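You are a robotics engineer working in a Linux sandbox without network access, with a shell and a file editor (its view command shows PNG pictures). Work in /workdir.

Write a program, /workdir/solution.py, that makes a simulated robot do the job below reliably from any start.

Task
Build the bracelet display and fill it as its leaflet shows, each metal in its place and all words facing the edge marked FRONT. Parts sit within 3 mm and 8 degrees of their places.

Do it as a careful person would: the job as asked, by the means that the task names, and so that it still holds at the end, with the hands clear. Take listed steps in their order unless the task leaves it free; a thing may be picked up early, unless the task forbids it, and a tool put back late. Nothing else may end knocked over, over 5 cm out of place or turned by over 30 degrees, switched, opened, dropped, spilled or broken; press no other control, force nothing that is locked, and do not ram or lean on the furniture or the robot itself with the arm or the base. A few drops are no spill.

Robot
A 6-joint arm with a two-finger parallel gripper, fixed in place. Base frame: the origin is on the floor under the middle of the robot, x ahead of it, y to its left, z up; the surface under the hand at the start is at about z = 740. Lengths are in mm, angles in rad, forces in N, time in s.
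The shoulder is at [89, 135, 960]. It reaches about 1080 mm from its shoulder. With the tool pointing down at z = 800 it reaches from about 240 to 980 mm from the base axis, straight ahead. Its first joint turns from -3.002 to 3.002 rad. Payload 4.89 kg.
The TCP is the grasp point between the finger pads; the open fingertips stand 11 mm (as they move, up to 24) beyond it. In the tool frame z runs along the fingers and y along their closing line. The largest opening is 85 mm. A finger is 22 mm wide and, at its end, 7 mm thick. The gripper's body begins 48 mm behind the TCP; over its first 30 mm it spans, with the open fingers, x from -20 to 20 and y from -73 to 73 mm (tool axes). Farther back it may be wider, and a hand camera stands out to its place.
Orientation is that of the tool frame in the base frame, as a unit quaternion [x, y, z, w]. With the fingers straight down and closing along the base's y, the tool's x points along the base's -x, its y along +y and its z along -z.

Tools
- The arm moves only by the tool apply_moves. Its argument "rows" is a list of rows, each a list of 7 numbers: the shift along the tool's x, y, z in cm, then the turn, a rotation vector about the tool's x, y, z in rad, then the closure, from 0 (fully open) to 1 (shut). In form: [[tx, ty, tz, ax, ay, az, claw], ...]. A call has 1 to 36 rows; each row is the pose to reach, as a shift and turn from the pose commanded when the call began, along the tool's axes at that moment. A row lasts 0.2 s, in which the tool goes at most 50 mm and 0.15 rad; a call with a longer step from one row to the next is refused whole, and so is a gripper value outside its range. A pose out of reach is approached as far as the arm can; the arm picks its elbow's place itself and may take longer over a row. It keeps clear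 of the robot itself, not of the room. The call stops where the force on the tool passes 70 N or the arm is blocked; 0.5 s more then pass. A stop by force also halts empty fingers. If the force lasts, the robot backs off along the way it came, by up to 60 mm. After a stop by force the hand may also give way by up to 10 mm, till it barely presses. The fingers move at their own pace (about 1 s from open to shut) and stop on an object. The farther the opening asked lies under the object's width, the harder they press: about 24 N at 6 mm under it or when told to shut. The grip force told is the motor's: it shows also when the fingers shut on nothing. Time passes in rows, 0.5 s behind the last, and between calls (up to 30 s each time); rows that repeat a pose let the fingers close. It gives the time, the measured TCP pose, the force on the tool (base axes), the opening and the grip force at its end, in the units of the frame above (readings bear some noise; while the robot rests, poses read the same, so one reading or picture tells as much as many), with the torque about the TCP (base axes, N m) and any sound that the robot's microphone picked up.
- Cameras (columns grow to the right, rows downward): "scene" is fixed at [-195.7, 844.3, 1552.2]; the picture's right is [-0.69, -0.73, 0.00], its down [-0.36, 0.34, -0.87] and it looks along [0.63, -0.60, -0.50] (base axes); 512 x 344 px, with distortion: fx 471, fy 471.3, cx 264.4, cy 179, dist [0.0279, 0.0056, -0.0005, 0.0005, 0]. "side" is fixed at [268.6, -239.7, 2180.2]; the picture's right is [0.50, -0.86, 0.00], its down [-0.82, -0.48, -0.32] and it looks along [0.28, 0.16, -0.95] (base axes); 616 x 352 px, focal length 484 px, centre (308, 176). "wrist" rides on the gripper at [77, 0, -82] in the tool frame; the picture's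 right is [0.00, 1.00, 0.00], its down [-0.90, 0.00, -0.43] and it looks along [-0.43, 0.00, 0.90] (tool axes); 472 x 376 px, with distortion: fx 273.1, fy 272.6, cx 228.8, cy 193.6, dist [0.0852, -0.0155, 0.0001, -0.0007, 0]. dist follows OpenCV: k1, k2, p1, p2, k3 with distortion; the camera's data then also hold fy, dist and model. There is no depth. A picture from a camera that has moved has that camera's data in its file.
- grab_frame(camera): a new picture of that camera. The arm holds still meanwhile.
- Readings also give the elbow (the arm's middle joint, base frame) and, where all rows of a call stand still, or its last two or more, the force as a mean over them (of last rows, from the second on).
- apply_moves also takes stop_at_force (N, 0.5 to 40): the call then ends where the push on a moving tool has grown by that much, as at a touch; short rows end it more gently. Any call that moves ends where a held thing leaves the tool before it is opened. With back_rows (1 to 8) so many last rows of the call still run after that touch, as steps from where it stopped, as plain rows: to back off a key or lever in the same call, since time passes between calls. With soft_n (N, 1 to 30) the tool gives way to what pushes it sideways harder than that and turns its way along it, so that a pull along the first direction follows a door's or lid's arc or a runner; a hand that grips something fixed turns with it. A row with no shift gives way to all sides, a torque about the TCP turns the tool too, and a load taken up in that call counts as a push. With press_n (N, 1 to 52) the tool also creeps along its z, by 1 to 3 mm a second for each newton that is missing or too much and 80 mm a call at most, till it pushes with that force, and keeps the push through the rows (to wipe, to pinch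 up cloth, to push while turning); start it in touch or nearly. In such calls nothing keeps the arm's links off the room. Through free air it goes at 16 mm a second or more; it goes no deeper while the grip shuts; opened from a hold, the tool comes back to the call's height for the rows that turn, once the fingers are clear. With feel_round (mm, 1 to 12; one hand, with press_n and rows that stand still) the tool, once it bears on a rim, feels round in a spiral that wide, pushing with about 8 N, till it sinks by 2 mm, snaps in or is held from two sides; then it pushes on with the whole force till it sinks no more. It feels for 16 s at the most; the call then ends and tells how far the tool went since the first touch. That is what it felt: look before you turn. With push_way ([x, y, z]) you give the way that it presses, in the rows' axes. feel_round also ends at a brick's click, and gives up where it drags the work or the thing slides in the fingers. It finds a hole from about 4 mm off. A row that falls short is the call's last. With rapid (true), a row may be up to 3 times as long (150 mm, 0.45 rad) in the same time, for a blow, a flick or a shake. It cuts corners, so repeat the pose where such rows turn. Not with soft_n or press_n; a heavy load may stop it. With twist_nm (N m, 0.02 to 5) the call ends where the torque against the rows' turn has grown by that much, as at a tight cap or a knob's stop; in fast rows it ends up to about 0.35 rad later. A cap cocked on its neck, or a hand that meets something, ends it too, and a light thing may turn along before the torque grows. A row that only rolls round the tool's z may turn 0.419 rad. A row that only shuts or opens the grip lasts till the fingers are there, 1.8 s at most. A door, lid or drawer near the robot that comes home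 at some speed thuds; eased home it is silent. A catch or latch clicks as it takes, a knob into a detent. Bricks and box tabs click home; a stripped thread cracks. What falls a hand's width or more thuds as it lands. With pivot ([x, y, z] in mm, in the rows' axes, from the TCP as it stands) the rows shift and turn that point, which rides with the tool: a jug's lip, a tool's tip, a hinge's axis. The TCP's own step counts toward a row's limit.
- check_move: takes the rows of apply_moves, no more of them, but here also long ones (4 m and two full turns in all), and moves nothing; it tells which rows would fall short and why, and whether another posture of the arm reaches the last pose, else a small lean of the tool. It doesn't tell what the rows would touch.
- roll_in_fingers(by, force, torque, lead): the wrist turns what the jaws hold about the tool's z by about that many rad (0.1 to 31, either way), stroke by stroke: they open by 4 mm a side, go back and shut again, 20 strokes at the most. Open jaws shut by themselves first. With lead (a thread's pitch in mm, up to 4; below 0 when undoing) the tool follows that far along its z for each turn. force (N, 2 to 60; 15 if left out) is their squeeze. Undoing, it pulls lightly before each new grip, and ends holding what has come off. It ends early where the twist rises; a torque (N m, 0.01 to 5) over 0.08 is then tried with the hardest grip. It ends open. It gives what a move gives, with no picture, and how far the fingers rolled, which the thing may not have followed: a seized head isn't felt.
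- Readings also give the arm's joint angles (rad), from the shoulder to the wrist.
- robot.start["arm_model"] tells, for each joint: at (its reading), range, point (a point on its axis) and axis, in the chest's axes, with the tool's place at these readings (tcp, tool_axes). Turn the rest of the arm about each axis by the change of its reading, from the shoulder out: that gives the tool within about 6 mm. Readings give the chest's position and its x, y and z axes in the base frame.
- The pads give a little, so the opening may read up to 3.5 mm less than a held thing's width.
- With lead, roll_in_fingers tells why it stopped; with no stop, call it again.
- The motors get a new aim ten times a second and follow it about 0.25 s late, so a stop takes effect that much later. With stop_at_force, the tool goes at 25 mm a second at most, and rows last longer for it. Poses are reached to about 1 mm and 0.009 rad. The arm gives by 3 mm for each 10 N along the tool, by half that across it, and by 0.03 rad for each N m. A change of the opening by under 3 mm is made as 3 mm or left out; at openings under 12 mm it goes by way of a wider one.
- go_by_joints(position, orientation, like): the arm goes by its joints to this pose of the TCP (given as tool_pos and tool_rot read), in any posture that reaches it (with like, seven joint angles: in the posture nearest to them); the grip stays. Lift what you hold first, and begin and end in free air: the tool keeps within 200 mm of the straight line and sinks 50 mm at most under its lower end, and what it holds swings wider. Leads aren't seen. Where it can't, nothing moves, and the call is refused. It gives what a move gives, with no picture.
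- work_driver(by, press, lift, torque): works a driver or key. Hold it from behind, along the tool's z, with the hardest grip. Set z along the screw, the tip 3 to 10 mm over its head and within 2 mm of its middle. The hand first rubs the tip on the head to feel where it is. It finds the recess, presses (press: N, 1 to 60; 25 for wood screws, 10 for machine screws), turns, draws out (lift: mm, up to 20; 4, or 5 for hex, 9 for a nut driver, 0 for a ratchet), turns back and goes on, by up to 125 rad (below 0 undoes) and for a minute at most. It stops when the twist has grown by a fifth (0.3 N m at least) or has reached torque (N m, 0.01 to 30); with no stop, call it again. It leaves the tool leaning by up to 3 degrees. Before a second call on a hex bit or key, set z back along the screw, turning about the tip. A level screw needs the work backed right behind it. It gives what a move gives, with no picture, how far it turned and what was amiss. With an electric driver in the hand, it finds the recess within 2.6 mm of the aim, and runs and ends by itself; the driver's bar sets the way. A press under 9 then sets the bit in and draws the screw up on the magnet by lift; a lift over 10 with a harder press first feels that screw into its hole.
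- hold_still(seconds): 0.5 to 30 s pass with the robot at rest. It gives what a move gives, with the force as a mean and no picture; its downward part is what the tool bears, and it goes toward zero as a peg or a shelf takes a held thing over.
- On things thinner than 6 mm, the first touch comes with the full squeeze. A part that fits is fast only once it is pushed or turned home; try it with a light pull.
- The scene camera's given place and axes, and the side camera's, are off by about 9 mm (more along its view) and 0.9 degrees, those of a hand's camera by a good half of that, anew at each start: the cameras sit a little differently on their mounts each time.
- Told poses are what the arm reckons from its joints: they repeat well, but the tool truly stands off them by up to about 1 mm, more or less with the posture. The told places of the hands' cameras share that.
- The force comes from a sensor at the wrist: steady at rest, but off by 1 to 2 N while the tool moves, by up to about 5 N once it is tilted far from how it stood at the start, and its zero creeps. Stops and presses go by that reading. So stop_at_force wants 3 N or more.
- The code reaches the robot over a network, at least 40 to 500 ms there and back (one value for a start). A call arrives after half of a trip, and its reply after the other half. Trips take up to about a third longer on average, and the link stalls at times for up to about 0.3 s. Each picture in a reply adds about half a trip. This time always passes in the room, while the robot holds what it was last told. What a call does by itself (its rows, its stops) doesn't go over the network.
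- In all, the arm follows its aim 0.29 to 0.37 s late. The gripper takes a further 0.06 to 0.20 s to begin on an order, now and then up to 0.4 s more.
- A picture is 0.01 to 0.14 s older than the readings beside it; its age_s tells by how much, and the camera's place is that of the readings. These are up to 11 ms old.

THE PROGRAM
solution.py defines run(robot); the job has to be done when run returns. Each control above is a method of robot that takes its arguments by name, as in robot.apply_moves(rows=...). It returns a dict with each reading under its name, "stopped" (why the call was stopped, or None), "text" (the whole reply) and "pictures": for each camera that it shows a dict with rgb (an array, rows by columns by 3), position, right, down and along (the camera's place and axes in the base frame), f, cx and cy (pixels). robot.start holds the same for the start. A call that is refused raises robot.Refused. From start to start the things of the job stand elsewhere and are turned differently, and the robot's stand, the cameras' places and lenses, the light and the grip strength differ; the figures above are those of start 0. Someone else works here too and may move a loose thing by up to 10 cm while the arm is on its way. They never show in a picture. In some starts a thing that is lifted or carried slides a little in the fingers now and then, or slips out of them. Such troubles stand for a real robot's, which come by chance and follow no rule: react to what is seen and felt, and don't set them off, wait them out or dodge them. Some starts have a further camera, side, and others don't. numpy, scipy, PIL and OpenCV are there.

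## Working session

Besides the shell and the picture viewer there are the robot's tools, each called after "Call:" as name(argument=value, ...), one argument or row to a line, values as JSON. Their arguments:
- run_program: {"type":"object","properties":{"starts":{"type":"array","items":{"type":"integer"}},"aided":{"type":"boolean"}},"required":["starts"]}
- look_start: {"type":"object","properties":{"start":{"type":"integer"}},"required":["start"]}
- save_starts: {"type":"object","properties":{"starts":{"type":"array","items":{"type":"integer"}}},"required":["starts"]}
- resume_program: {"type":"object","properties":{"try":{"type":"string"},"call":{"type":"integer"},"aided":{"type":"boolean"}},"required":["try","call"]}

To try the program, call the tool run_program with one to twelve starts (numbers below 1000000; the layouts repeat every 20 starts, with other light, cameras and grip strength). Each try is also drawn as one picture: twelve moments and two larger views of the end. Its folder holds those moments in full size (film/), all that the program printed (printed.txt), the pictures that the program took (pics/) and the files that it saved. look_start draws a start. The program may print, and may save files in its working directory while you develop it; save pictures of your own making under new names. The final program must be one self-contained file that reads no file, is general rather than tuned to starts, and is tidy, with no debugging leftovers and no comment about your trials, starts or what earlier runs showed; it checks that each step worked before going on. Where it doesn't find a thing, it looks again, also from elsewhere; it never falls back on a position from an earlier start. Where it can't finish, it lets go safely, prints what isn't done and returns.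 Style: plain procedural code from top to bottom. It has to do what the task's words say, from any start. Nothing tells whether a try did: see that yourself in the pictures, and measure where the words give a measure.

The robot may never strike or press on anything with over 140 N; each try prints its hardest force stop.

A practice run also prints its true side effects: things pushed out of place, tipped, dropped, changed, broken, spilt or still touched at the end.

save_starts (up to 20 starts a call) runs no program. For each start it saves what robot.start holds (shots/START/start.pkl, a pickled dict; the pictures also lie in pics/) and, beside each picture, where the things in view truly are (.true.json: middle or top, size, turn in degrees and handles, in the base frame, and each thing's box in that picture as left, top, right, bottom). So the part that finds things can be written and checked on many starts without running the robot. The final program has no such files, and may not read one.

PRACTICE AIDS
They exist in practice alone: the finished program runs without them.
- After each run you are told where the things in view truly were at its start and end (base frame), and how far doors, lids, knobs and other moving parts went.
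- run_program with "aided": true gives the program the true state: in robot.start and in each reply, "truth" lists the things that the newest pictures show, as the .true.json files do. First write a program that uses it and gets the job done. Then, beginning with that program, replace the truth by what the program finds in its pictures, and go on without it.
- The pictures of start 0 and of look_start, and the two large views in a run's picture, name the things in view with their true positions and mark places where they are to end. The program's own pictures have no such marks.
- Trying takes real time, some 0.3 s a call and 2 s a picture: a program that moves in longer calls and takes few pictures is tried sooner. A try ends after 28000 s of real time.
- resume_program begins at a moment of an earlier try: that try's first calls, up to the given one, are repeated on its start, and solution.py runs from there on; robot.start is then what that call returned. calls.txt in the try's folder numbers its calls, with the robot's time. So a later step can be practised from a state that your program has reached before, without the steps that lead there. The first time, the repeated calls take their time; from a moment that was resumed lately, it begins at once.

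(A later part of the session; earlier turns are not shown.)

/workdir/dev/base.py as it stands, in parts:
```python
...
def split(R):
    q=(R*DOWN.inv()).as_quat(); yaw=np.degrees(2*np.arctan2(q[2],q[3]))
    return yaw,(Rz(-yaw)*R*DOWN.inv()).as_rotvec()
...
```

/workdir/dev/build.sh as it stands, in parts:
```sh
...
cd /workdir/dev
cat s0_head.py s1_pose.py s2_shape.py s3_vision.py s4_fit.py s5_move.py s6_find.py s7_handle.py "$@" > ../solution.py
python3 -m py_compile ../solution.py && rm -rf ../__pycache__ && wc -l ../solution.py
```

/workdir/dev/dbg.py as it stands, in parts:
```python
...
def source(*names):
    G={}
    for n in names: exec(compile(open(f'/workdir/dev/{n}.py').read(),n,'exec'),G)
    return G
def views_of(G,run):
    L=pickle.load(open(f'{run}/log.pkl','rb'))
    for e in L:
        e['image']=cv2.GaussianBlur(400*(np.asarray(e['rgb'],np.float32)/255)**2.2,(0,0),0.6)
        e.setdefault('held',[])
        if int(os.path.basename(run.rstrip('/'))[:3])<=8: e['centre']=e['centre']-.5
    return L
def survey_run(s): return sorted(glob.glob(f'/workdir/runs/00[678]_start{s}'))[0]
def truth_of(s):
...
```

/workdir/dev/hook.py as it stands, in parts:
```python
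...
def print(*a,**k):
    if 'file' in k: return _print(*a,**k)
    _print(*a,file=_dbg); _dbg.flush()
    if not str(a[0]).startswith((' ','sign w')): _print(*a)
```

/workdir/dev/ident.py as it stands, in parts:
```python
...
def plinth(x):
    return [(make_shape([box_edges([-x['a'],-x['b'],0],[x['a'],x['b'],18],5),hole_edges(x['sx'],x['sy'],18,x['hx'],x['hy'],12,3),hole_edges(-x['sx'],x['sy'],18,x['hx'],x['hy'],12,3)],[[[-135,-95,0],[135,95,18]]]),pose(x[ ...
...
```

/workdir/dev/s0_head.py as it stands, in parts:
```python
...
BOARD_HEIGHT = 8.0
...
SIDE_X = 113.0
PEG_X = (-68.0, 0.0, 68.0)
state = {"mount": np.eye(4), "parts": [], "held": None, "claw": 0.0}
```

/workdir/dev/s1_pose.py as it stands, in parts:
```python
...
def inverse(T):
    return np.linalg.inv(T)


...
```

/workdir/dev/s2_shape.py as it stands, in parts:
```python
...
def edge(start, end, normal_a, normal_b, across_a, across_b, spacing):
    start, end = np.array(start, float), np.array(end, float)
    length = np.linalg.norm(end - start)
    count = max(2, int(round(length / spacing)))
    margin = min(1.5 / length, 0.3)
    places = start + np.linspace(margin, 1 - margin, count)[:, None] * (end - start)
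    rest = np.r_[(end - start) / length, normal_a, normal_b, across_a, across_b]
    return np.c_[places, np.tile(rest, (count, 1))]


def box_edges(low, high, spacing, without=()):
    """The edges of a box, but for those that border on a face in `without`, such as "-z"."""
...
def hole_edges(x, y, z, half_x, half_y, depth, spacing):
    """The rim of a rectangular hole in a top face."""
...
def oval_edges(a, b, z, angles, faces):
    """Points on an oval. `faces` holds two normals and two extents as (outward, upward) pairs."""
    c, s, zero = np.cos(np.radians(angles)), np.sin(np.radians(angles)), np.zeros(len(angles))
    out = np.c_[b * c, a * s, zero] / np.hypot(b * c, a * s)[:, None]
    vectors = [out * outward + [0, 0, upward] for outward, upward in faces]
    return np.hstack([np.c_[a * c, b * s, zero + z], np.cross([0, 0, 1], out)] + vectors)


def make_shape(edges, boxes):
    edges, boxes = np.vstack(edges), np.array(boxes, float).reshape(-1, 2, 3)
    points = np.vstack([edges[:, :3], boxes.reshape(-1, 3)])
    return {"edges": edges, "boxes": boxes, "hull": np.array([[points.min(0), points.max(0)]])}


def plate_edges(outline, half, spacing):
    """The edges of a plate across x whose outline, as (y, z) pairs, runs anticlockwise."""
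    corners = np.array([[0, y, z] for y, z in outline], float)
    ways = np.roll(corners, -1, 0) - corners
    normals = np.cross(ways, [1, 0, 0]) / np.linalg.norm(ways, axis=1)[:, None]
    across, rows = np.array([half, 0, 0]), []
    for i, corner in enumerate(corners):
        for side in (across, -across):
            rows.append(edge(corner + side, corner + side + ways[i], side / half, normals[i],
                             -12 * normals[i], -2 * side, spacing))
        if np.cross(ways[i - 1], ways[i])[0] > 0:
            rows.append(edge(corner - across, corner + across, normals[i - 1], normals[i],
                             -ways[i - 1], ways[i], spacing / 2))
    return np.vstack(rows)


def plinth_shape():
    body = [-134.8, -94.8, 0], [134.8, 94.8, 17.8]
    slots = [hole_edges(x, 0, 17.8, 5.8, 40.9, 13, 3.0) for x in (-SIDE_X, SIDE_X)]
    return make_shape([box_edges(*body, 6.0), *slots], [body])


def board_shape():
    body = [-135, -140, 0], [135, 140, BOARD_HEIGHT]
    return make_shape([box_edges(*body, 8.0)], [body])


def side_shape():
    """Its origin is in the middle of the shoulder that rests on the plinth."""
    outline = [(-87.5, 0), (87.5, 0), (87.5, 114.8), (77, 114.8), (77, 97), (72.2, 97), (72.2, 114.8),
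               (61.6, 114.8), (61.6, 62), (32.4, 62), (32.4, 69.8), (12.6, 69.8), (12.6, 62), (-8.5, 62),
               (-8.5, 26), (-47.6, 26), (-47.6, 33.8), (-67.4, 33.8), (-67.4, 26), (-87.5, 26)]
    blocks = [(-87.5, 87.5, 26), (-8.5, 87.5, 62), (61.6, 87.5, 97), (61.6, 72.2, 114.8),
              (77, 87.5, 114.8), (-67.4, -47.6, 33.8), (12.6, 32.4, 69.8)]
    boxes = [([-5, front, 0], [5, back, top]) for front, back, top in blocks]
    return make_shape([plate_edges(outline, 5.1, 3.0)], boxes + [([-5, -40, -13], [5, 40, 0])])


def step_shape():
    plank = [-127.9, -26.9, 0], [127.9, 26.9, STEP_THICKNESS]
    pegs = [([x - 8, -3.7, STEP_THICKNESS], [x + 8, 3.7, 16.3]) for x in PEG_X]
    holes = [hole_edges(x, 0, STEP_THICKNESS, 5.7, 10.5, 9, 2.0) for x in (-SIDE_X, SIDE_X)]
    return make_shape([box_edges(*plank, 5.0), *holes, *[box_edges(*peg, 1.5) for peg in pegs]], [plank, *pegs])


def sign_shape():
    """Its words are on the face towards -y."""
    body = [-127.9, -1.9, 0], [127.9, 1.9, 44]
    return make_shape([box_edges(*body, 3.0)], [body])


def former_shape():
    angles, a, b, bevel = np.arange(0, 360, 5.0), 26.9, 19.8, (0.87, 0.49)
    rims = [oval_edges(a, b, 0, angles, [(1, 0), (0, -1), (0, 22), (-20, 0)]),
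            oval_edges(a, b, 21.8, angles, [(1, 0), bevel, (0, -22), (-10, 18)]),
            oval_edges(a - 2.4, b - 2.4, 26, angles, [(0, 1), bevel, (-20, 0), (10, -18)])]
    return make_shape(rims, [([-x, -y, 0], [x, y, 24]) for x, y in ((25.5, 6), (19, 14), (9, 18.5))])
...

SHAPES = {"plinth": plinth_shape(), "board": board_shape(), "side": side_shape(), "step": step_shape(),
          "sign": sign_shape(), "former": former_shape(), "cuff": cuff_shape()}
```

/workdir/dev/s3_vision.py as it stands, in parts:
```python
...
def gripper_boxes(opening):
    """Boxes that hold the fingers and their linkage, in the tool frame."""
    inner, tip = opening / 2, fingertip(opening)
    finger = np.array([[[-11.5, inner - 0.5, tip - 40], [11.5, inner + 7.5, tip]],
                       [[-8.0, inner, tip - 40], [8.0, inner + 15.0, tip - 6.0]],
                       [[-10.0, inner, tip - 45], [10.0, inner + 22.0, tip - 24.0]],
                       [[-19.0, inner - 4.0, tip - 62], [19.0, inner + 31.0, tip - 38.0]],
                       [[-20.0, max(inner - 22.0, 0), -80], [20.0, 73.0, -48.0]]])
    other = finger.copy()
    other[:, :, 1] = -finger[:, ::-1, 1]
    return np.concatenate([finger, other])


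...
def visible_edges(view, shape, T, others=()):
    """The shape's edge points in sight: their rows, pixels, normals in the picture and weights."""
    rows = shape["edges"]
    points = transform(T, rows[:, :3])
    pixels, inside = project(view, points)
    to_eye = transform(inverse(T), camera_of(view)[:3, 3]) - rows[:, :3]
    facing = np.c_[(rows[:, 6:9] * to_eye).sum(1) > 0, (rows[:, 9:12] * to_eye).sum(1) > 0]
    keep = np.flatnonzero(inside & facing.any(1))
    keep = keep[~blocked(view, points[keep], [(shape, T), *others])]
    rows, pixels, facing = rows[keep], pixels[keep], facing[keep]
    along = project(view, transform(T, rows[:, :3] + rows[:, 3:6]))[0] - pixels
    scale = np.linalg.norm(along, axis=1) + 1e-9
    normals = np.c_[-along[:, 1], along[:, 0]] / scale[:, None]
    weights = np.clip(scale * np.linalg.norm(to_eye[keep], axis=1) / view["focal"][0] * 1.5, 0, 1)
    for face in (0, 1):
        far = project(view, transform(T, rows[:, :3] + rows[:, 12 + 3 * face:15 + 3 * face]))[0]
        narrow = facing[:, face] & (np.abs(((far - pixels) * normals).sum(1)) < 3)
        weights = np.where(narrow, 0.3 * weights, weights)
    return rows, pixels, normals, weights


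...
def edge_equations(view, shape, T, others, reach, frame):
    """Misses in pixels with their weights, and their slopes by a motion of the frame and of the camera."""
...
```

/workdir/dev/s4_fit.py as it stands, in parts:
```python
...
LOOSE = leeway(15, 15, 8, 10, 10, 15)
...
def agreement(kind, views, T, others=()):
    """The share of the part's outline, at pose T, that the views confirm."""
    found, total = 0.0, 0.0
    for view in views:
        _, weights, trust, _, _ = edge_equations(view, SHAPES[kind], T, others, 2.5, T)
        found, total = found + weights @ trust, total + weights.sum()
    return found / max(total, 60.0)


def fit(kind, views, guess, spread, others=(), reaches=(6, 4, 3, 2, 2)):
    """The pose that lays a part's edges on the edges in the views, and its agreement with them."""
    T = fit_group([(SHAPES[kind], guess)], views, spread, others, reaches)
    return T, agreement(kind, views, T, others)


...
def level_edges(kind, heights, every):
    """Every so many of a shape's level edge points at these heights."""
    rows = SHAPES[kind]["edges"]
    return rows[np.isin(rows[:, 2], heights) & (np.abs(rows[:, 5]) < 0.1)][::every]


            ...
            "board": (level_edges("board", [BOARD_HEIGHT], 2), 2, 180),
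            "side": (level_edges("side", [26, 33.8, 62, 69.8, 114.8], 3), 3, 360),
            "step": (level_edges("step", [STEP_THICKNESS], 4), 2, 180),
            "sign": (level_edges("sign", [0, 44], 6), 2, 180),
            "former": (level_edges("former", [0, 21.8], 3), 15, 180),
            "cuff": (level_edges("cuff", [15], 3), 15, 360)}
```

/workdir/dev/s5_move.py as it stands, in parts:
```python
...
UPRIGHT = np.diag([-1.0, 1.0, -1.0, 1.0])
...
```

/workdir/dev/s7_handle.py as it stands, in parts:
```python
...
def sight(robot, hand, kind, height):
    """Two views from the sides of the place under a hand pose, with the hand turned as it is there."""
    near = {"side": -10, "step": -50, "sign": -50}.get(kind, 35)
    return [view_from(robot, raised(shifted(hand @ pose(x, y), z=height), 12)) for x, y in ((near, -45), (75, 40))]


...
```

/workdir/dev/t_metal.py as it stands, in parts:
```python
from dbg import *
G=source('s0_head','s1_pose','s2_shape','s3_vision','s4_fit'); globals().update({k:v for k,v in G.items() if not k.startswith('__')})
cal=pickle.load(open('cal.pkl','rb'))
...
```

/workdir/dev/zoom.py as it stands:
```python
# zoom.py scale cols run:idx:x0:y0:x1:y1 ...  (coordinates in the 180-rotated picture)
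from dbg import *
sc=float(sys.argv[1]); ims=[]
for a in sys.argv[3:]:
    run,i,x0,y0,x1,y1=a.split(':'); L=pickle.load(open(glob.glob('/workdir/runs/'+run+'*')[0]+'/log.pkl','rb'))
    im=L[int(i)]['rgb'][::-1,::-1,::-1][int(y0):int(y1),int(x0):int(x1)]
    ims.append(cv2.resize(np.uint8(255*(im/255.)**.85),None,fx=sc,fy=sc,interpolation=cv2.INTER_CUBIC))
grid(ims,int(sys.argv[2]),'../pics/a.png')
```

View /workdir/pics/a.png

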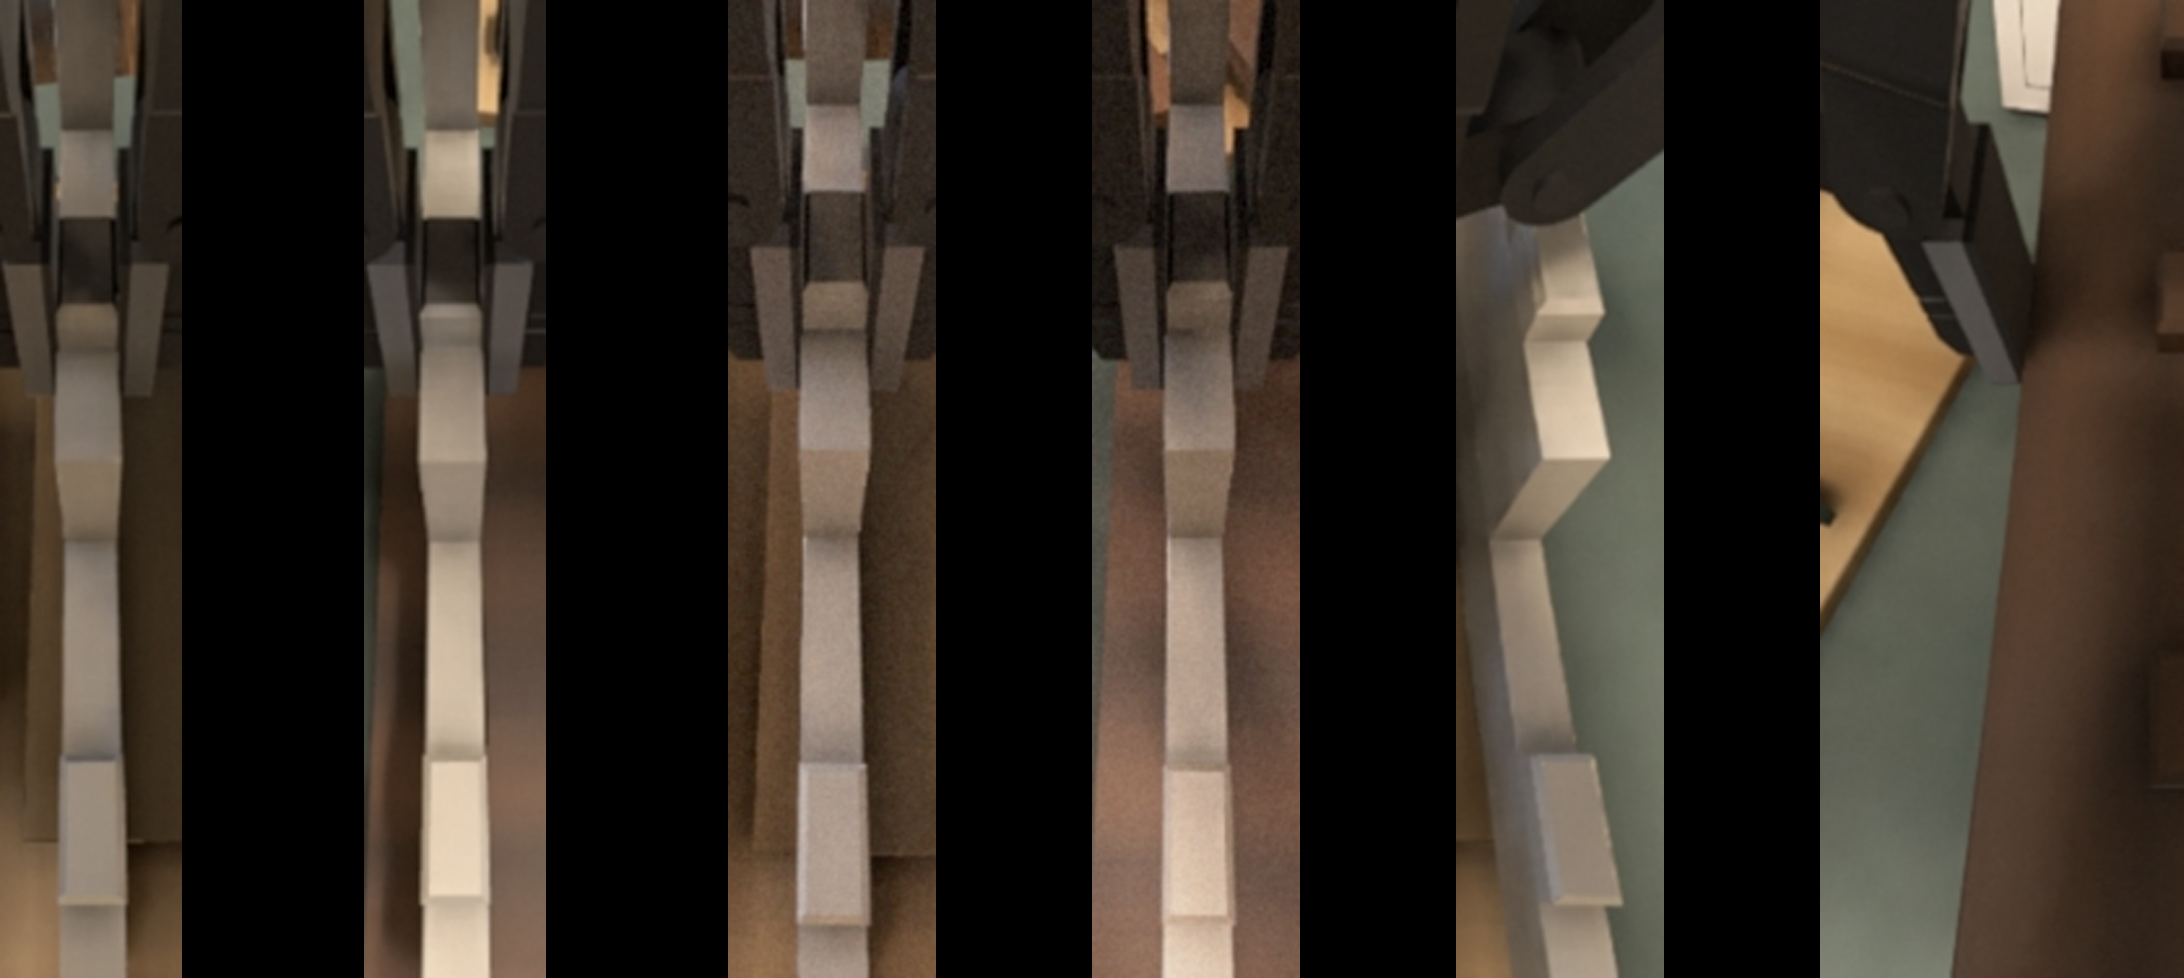

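```bash
cd /workdir/dev; python3 - <<'E'
s=open('s2_shape.py').read()
s=s.replace('''        if np.cross(ways[i - 1], ways[i])[0] > 0:
            rows.append(edge(corner - across, corner + across, normals[i - 1], normals[i],
                             -ways[i - 1], ways[i], spacing / 2))
''','''        rows.append(edge(corner - across, corner + across, normals[i - 1], normals[i],
                         -ways[i - 1], ways[i], spacing / 4))
''')
a=s.index('def plinth_shape'); b=s.index('SHAPES =')
s=s[:a]+'''def plinth_shape():
    body = [-134.8, -94.8, 0], [134.8, 94.8, 17.8]
    slots = [hole_edges(x, 0, 17.8, 5.8, 40.9, 13, 3.0) for x in (-SIDE_X, SIDE_X)]
    return make_shape([box_edges(*body, 6.0), *slots], [body])


def board_shape():
    body = [-135, -140, 0], [135, 140, BOARD_HEIGHT]
    return make_shape([box_edges(*body, 8.0)], [body])


def side_shape(half=5.0, end=87.5, riser=-8.5, post=61.5, low=26.0, high=62.0, top=115.0, tab=10.0, rise=8.0, bevel=1.0, fork=2.3, tab1=-57.5, tab2=22.5):
    """Its origin is in the middle of the shoulder that rests on the plinth."""
    def tab_at(y, z):
        return [(y + tab, z), (y + tab, z + rise - bevel), (y + tab - bevel, z + rise),
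                (y - tab + bevel, z + rise), (y - tab, z + rise - bevel), (y - tab, z)]
    outline = [(-end, 0), (end, 0), (end, top), (74.5 + fork, top), (74.5 + fork, 97), (74.5 - fork, 97), (74.5 - fork, top),
               (post, top), (post, high), *tab_at(tab2, high), (riser, high), (riser, low), *tab_at(tab1, low),
               (-end, low)]
    blocks = [(-end, end, low), (riser, end, high), (post, end, 97), (post, 74.5 - fork, top), (74.5 + fork, end, top),
              (tab1 - tab, tab1 + tab, low + rise - bevel), (tab2 - tab, tab2 + tab, high + rise - bevel)]
    boxes = [([-half, front, 0], [half, back, height]) for front, back, height in blocks]
    return make_shape([plate_edges(outline, half, 3.5)], boxes + [([-5, -40, -13], [5, 40, 0])])


def step_shape(a=127.9, b=26.9, t=9.0, bottom=0.0, pa=8.0, pb=3.7, ph=16.3, ha=5.7, hb=10.5):
    plank = [-a, -b, bottom], [a, b, t]
    pegs = [([x - pa, -pb, t], [x + pa, pb, ph]) for x in PEG_X]
    holes = [hole_edges(x, 0, t, ha, hb, 9, 2.0) for x in (-SIDE_X, SIDE_X)]
    return make_shape([box_edges(*plank, 5.0), *holes, *[box_edges(*peg, 1.5) for peg in pegs]], [plank, *pegs])


def sign_shape(a=127.9, b=1.9, h=44.0):
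    """Its words are on the face towards -y."""
    body = [-a, -b, 0], [a, b, h]
    return make_shape([box_edges(*body, 3.0)], [body])


def former_shape(a=27.3, b=19.9, shoulder=21.8, inset=2.4, top=26.0, foot=0.0):
    angles, bevel = np.arange(0, 360, 4.0), (0.87, 0.49)
    rims = [oval_edges(a, b, foot, angles, [(1, 0), (0, -1), (0, 22), (-20, 0)]),
            oval_edges(a, b, shoulder, angles, [(1, 0), bevel, (0, -22), (-10, 18)]),
            oval_edges(a - inset, b - inset, top, angles, [(0, 1), bevel, (-20, 0), (10, -18)])]
    return make_shape(rims, [([-x, -y, 0], [x, y, 24]) for x, y in ((25.5, 6), (19, 14), (9, 18.5))], crease=0.15)


def cuff_shape(a=30.8, b=23.3, wall=2.0, top=15.0, gap=32.0, foot=0.0):
    """Its gap is towards +y, its words towards -y."""
    angles, rims = np.linspace(92 + gap, 448 - gap, 60), []
    for inset, outward in ((0, 1), (wall, -1)):
        rims.append(oval_edges(a - inset, b - inset, top, angles, [(0, 1), (outward, 0), (-20 * outward, 0), (0, -15)]))
        rims.append(oval_edges(a - inset, b - inset, foot, angles[::2], [(0, -1), (outward, 0), (-20 * outward, 0), (0, 15)]))
    for angle, way in ((90 + gap, 1), (90 - gap, -1)):
        end = oval_edges(a - wall / 2, b - wall / 2, top, np.array([angle]), [(1, 0)])[0]
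        place, along, out = end[:3], way * end[3:6], end[6:9]
        rims.append(edge(place - out, place + out, [0, 0, 1], -along, 20 * along, [0, 0, -15], 0.7))
        for side in (out, -out):
            rims.append(edge(place + side, place + side - [0, 0, 15], side, -along, 20 * along, -2 * side, 2.5))
    return make_shape(rims, [])


'''+s[b:]
s=s.replace('def make_shape(edges, boxes):','def make_shape(edges, boxes, crease=1.0):\n    """`crease` tells how well an edge shows where both of its faces are in sight."""').replace('"boxes": boxes, "hull"','"boxes": boxes, "crease": crease, "hull"')
open('s2_shape.py','w').write(s)
s=open('s3_vision.py').read()
s=s.replace('''    for face in (0, 1):
        far =''','''    weights = np.where(facing.all(1), shape["crease"] * weights, weights)
    for face in (0, 1):
        far =''')
s=s.replace("[[-19.0, inner - 4.0, tip - 62]","[[-19.0, inner, tip - 62]").replace("[[-20.0, max(inner - 22.0, 0), -80], [20.0, 73.0, -48.0]]])","[[-20.0, max(inner - 22.0, 5), -80], [20.0, 73.0, -48.0]]])")
open('s3_vision.py','w').write(s)
s=open('s4_fit.py').read()
s=s.replace("return found / max(total, 60.0)",'return found / max(total, 0.3 * len(SHAPES[kind]["edges"]))')
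s=s.replace('level_edges("side", [26, 33.8, 62, 69.8, 114.8], 3)','level_edges("side", [26, 34, 62, 70, 115], 4)').replace('level_edges("former", [0, 21.8], 3)','level_edges("former", [0, 21.8], 4)')
s=s.replace("return rows[np.isin(rows[:, 2], heights) & (np.abs(rows[:, 5]) < 0.1)][::every]","return rows[np.isin(rows[:, 2].round(1), heights) & (np.abs(rows[:, 5]) < 0.1)][::every]")
open('s4_fit.py','w').write(s)
E
cat > tune.py <<'E'
# tune.py kind runs... : tunes the shape's default arguments on the close views before each grasp
from dbg import *
import inspect
G=source('s0_head','s1_pose','s2_shape','s3_vision','s4_fit'); globals().update({k:v for k,v in G.items() if not k.startswith('__')})
kind=sys.argv[1]; fixed=sys.argv[2].split(','); sets=[]
for run in sum((sorted(glob.glob('/workdir/runs/'+r)) for r in sys.argv[3:]),[]):
    L=views_of(G,run)
    for i,e in enumerate(L):
        st=e['state']
        if e['by']=='check_hold<pick' and st['held']['kind']==kind:
            sets.append([[{k:v for k,v in x.items() if k not in('rgb','state')} for x in L[i-3:i]],st['held']['pose'],[(SHAPES[p['kind']],p['pose']) for p in st['parts'] if p is not st['held'] and p['kind'] in SHAPES],st['mount']])
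f=G[kind+'_shape']; P={k:p.default for k,p in inspect.signature(f).parameters.items()}; names=[n for n in P if n not in fixed]; P0=dict(P)
for it in range(5):
    sh=f(**P); SHAPES[kind]=sh; D=np.stack([(f(**{**P,n:P[n]+1e-4})['edges'][:,:3]-sh['edges'][:,:3])/1e-4 for n in names],-1)
    sh['edges']=np.c_[sh['edges'],np.arange(len(D))]
    A=np.eye(len(names))*3; b=3*np.array([P0[n]-P[n] for n in names]); sc=[]; tl=[]
    for s in sets:
        state['mount']=s[3]; T,a=fit(kind,s[0],s[1],LOOSE,s[2],(3,2,2)); s[1]=T; sc.append(a); tl.append(Rotation.from_matrix(T[:3,:3]).as_euler('ZYX',degrees=True)[1:])
        M=np.zeros((6+len(names),)*2); g=np.zeros(len(M))
        for v in s[0]:
            rows=visible_edges(v,sh,T,s[2])[0]
            if not len(rows): continue
            miss,w,tr,J,_=edge_equations(v,sh,T,s[2],2,T)
            J=np.c_[J,np.einsum('ni,nik->nk',J[:,:3],D[rows[:,18].astype(int)])]; M+=J.T@(J*(w*tr)[:,None]); g+=J.T@(w*tr*miss)
        K=M[6:,:6]@np.linalg.inv(M[:6,:6]+np.eye(6)*1e-3); A+=M[6:,6:]-K@M[:6,6:]; b+=g[6:]-K@g[:6]
    for n,d in zip(names,np.linalg.solve(A,b)): P[n]+=d*1.3
    if it in(0,4): print(len(sets),'agree %.3f min %.2f'%(np.mean(sc),min(sc)),'tilt med',np.median(tl,0),np.median(np.abs(tl),0),{n:round(float(P[n]),2) for n in names})
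E
python3 tune.py side end,top,fork 010*; python3 tune.py step a,t 010*; python3 tune.py former top 010*
cat > t_hold.py <<'E'
from dbg import *
G=source('s0_head','s1_pose','s2_shape','s3_vision','s4_fit','s5_move','s6_find','s7_handle'); globals().update({k:v for k,v in G.items() if not k.startswith('__')})
kind=sys.argv[1]
G['show']=lambda *a:None
for run in sum((sorted(glob.glob('/workdir/runs/'+r)) for r in sys.argv[2:]),[]):
    L=views_of(G,run)
    for i,e in enumerate(L):
        st=e['state']
        if not e['by'].startswith('check_hold') or st['held']['kind']!=kind: continue
        state['mount']=st['mount']; state['held']=st['held']; state['opening']=st['opening']
        if e['by']=='check_hold<pick':
            T,_=fit(kind,L[i-3:i],st['held']['pose'],LOOSE,[(SHAPES[p['kind']],p['pose']) for p in st['parts'] if p is not st['held'] and p['kind'] in SHAPES])
            ref=state['in_hand']=inverse(e['tool']@UPRIGHT)@T; print(); print(run[-12:],end=' ')
        G['look']=lambda r:e
        sc=G['check_hold'](None); D=inverse(ref)@state['in_hand']
        print('[%d] %.2f (%.1f %.1f %.1f|%.1f %.1f %.1f)'%(i,sc,*D[:3,3],*Rotation.from_matrix(D[:3,:3]).as_euler('ZYX',degrees=True)),end=' ')
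E
python3 t_hold.py side 010*;  python3 t_hold.py step 010*; python3 t_hold.py former 010*
```

```text
3 agree 0.600 min 0.58 tilt med [-0.15  0.09] [0.15 0.09] {'half': 4.97, 'riser': -8.35, 'post': 61.5, 'low': 25.74, 'high': 62.19, 'tab': 10.04, 'rise': 7.81, 'bevel': 0.85, 'tab1': -57.38, 'tab2': 22.58}
3 agree 0.625 min 0.61 tilt med [-0.12 -0.02] [0.12 0.03] {'half': 4.96, 'riser': -8.35, 'post': 61.42, 'low': 25.83, 'high': 62.46, 'tab': 10.04, 'rise': 7.51, 'bevel': 0.35, 'tab1': -57.42, 'tab2': 22.46}
2 agree 0.718 min 0.71 tilt med [ 1.29 -0.09] [1.29 0.27] {'a': 27.37, 'b': 20.04, 'shoulder': 21.48, 'inset': 2.55, 'foot': 0.13}
2 agree 0.741 min 0.73 tilt med [ 0.43 -0.3 ] [0.43 0.3 ] {'a': 27.43, 'b': 20.05, 'shoulder': 21.46, 'inset': 2.61, 'foot': 0.23}

s/010_start0 [19] 0.56 (0.1 -1.3 1.3|0.0 0.0 -1.1) [22] 0.60 (0.2 -0.6 0.5|-0.1 0.1 -0.5) [23] 0.65 (0.2 -0.6 0.3|-0.0 0.1 -0.4) [24] 0.45 (0.2 -0.1 1.7|-0.0 0.1 1.8) [27] 0.42 (0.2 -0.1 1.7|0.0 0.1 1.8) [28] 0.45 (0.1 -0.0 1.7|0.0 0.1 1.9) [29] 0.48 (0.1 -0.0 3.5|-0.1 0.1 0.9) 
s/010_start0 [35] 0.58 (0.2 -0.9 1.0|0.0 0.0 -1.1) [38] 0.54 (0.3 -0.7 1.4|0.0 0.0 -0.6) [39] 0.53 (0.3 -0.6 1.4|0.1 0.0 -0.4) [40] 0.53 (0.4 -0.9 1.8|0.3 0.0 -1.2) 
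s/010_start3 [19] 0.61 (0.2 -0.2 0.3|0.2 0.0 -0.1) [22] 0.63 (0.3 -0.2 0.2|0.3 0.1 -0.1) [23] 0.62 (0.3 -0.2 0.3|0.3 0.1 -0.1) 
s/010_start0 [46] 0.44 (0.1 -0.7 -0.5|0.0 0.2 0.0) [49] 0.39 (-0.3 -0.8 -0.2|-0.1 0.4 0.1) [50] 0.40 (-0.5 -0.7 0.0|-0.2 0.8 0.1) 
s/010_start0 [56] 0.44 (0.2 -0.0 -0.2|0.0 0.4 -0.0) [59] 0.47 (-0.4 -0.1 -0.5|-0.1 -0.1 0.0) [60] 0.46 (-0.3 -0.1 -0.4|-0.2 -0.1 0.0) 
s/010_start0 [66] 0.71 (-0.2 -0.1 0.2|0.1 0.4 -0.1) [69] 0.69 (-0.3 -0.0 0.4|-0.0 0.4 -0.1) [70] 0.71 (-0.4 -0.1 0.4|-0.1 0.5 -0.2) [71] 0.76 (-0.7 -0.1 0.6|0.7 2.1 -0.3) 
s/010_start0 [77] 0.69 (-0.1 0.2 0.2|-0.1 0.3 -0.0) [80] 0.55 (-0.3 0.3 0.4|-0.1 0.4 0.2) [81] 0.60 (-0.5 0.2 0.3|0.2 1.7 0.1) Traceback (most recent call last):
  File "/workdir/dev/tune.py", line 14, in <module>
    sh=f(**P); SHAPES[kind]=sh; D=np.stack([(f(**{**P,n:P[n]+1e-4})['edges'][:,:3]-sh['edges'][:,:3])/1e-4 for n in names],-1)
                                             ~~~~~~~~~~~~~~~~~~~~~~~~~~~~~~~~~~~~~^~~~~~~~~~~~~~~~~~
ValueError: operands could not be broadcast together with shapes (576,3) (572,3) 
```

```bash
cd /workdir/dev
sed -i 's/pa=8.0, pb=3.7, ph=16.3, ha=5.7, hb=10.5/pa=7.9, pb=3.7, ph=16.3, ha=5.7, hb=10.6/' s2_shape.py
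sed -i 's/    count = max(2, int(round(length \/ spacing)))/    count = max(2, int(length \/ spacing + 0.47))/' s2_shape.py
python3 tune.py step a,t 010*; python3 zoom.py 3 3 010_start0:43:150:60:400:376 010_start0:44:100:60:350:376 010_start0:49:110:60:360:376
```

```text
2 agree 0.478 min 0.46 tilt med [-0.01 -1.67] [0.01 1.67] {'b': 26.91, 'bottom': 0.04, 'pa': 7.94, 'pb': 3.67, 'ph': 16.1, 'ha': 5.84, 'hb': 10.66}
2 agree 0.502 min 0.49 tilt med [-0.03 -1.72] [0.03 1.72] {'b': 26.96, 'bottom': 0.09, 'pa': 8.13, 'pb': 3.63, 'ph': 15.88, 'ha': 5.97, 'hb': 10.8}
```

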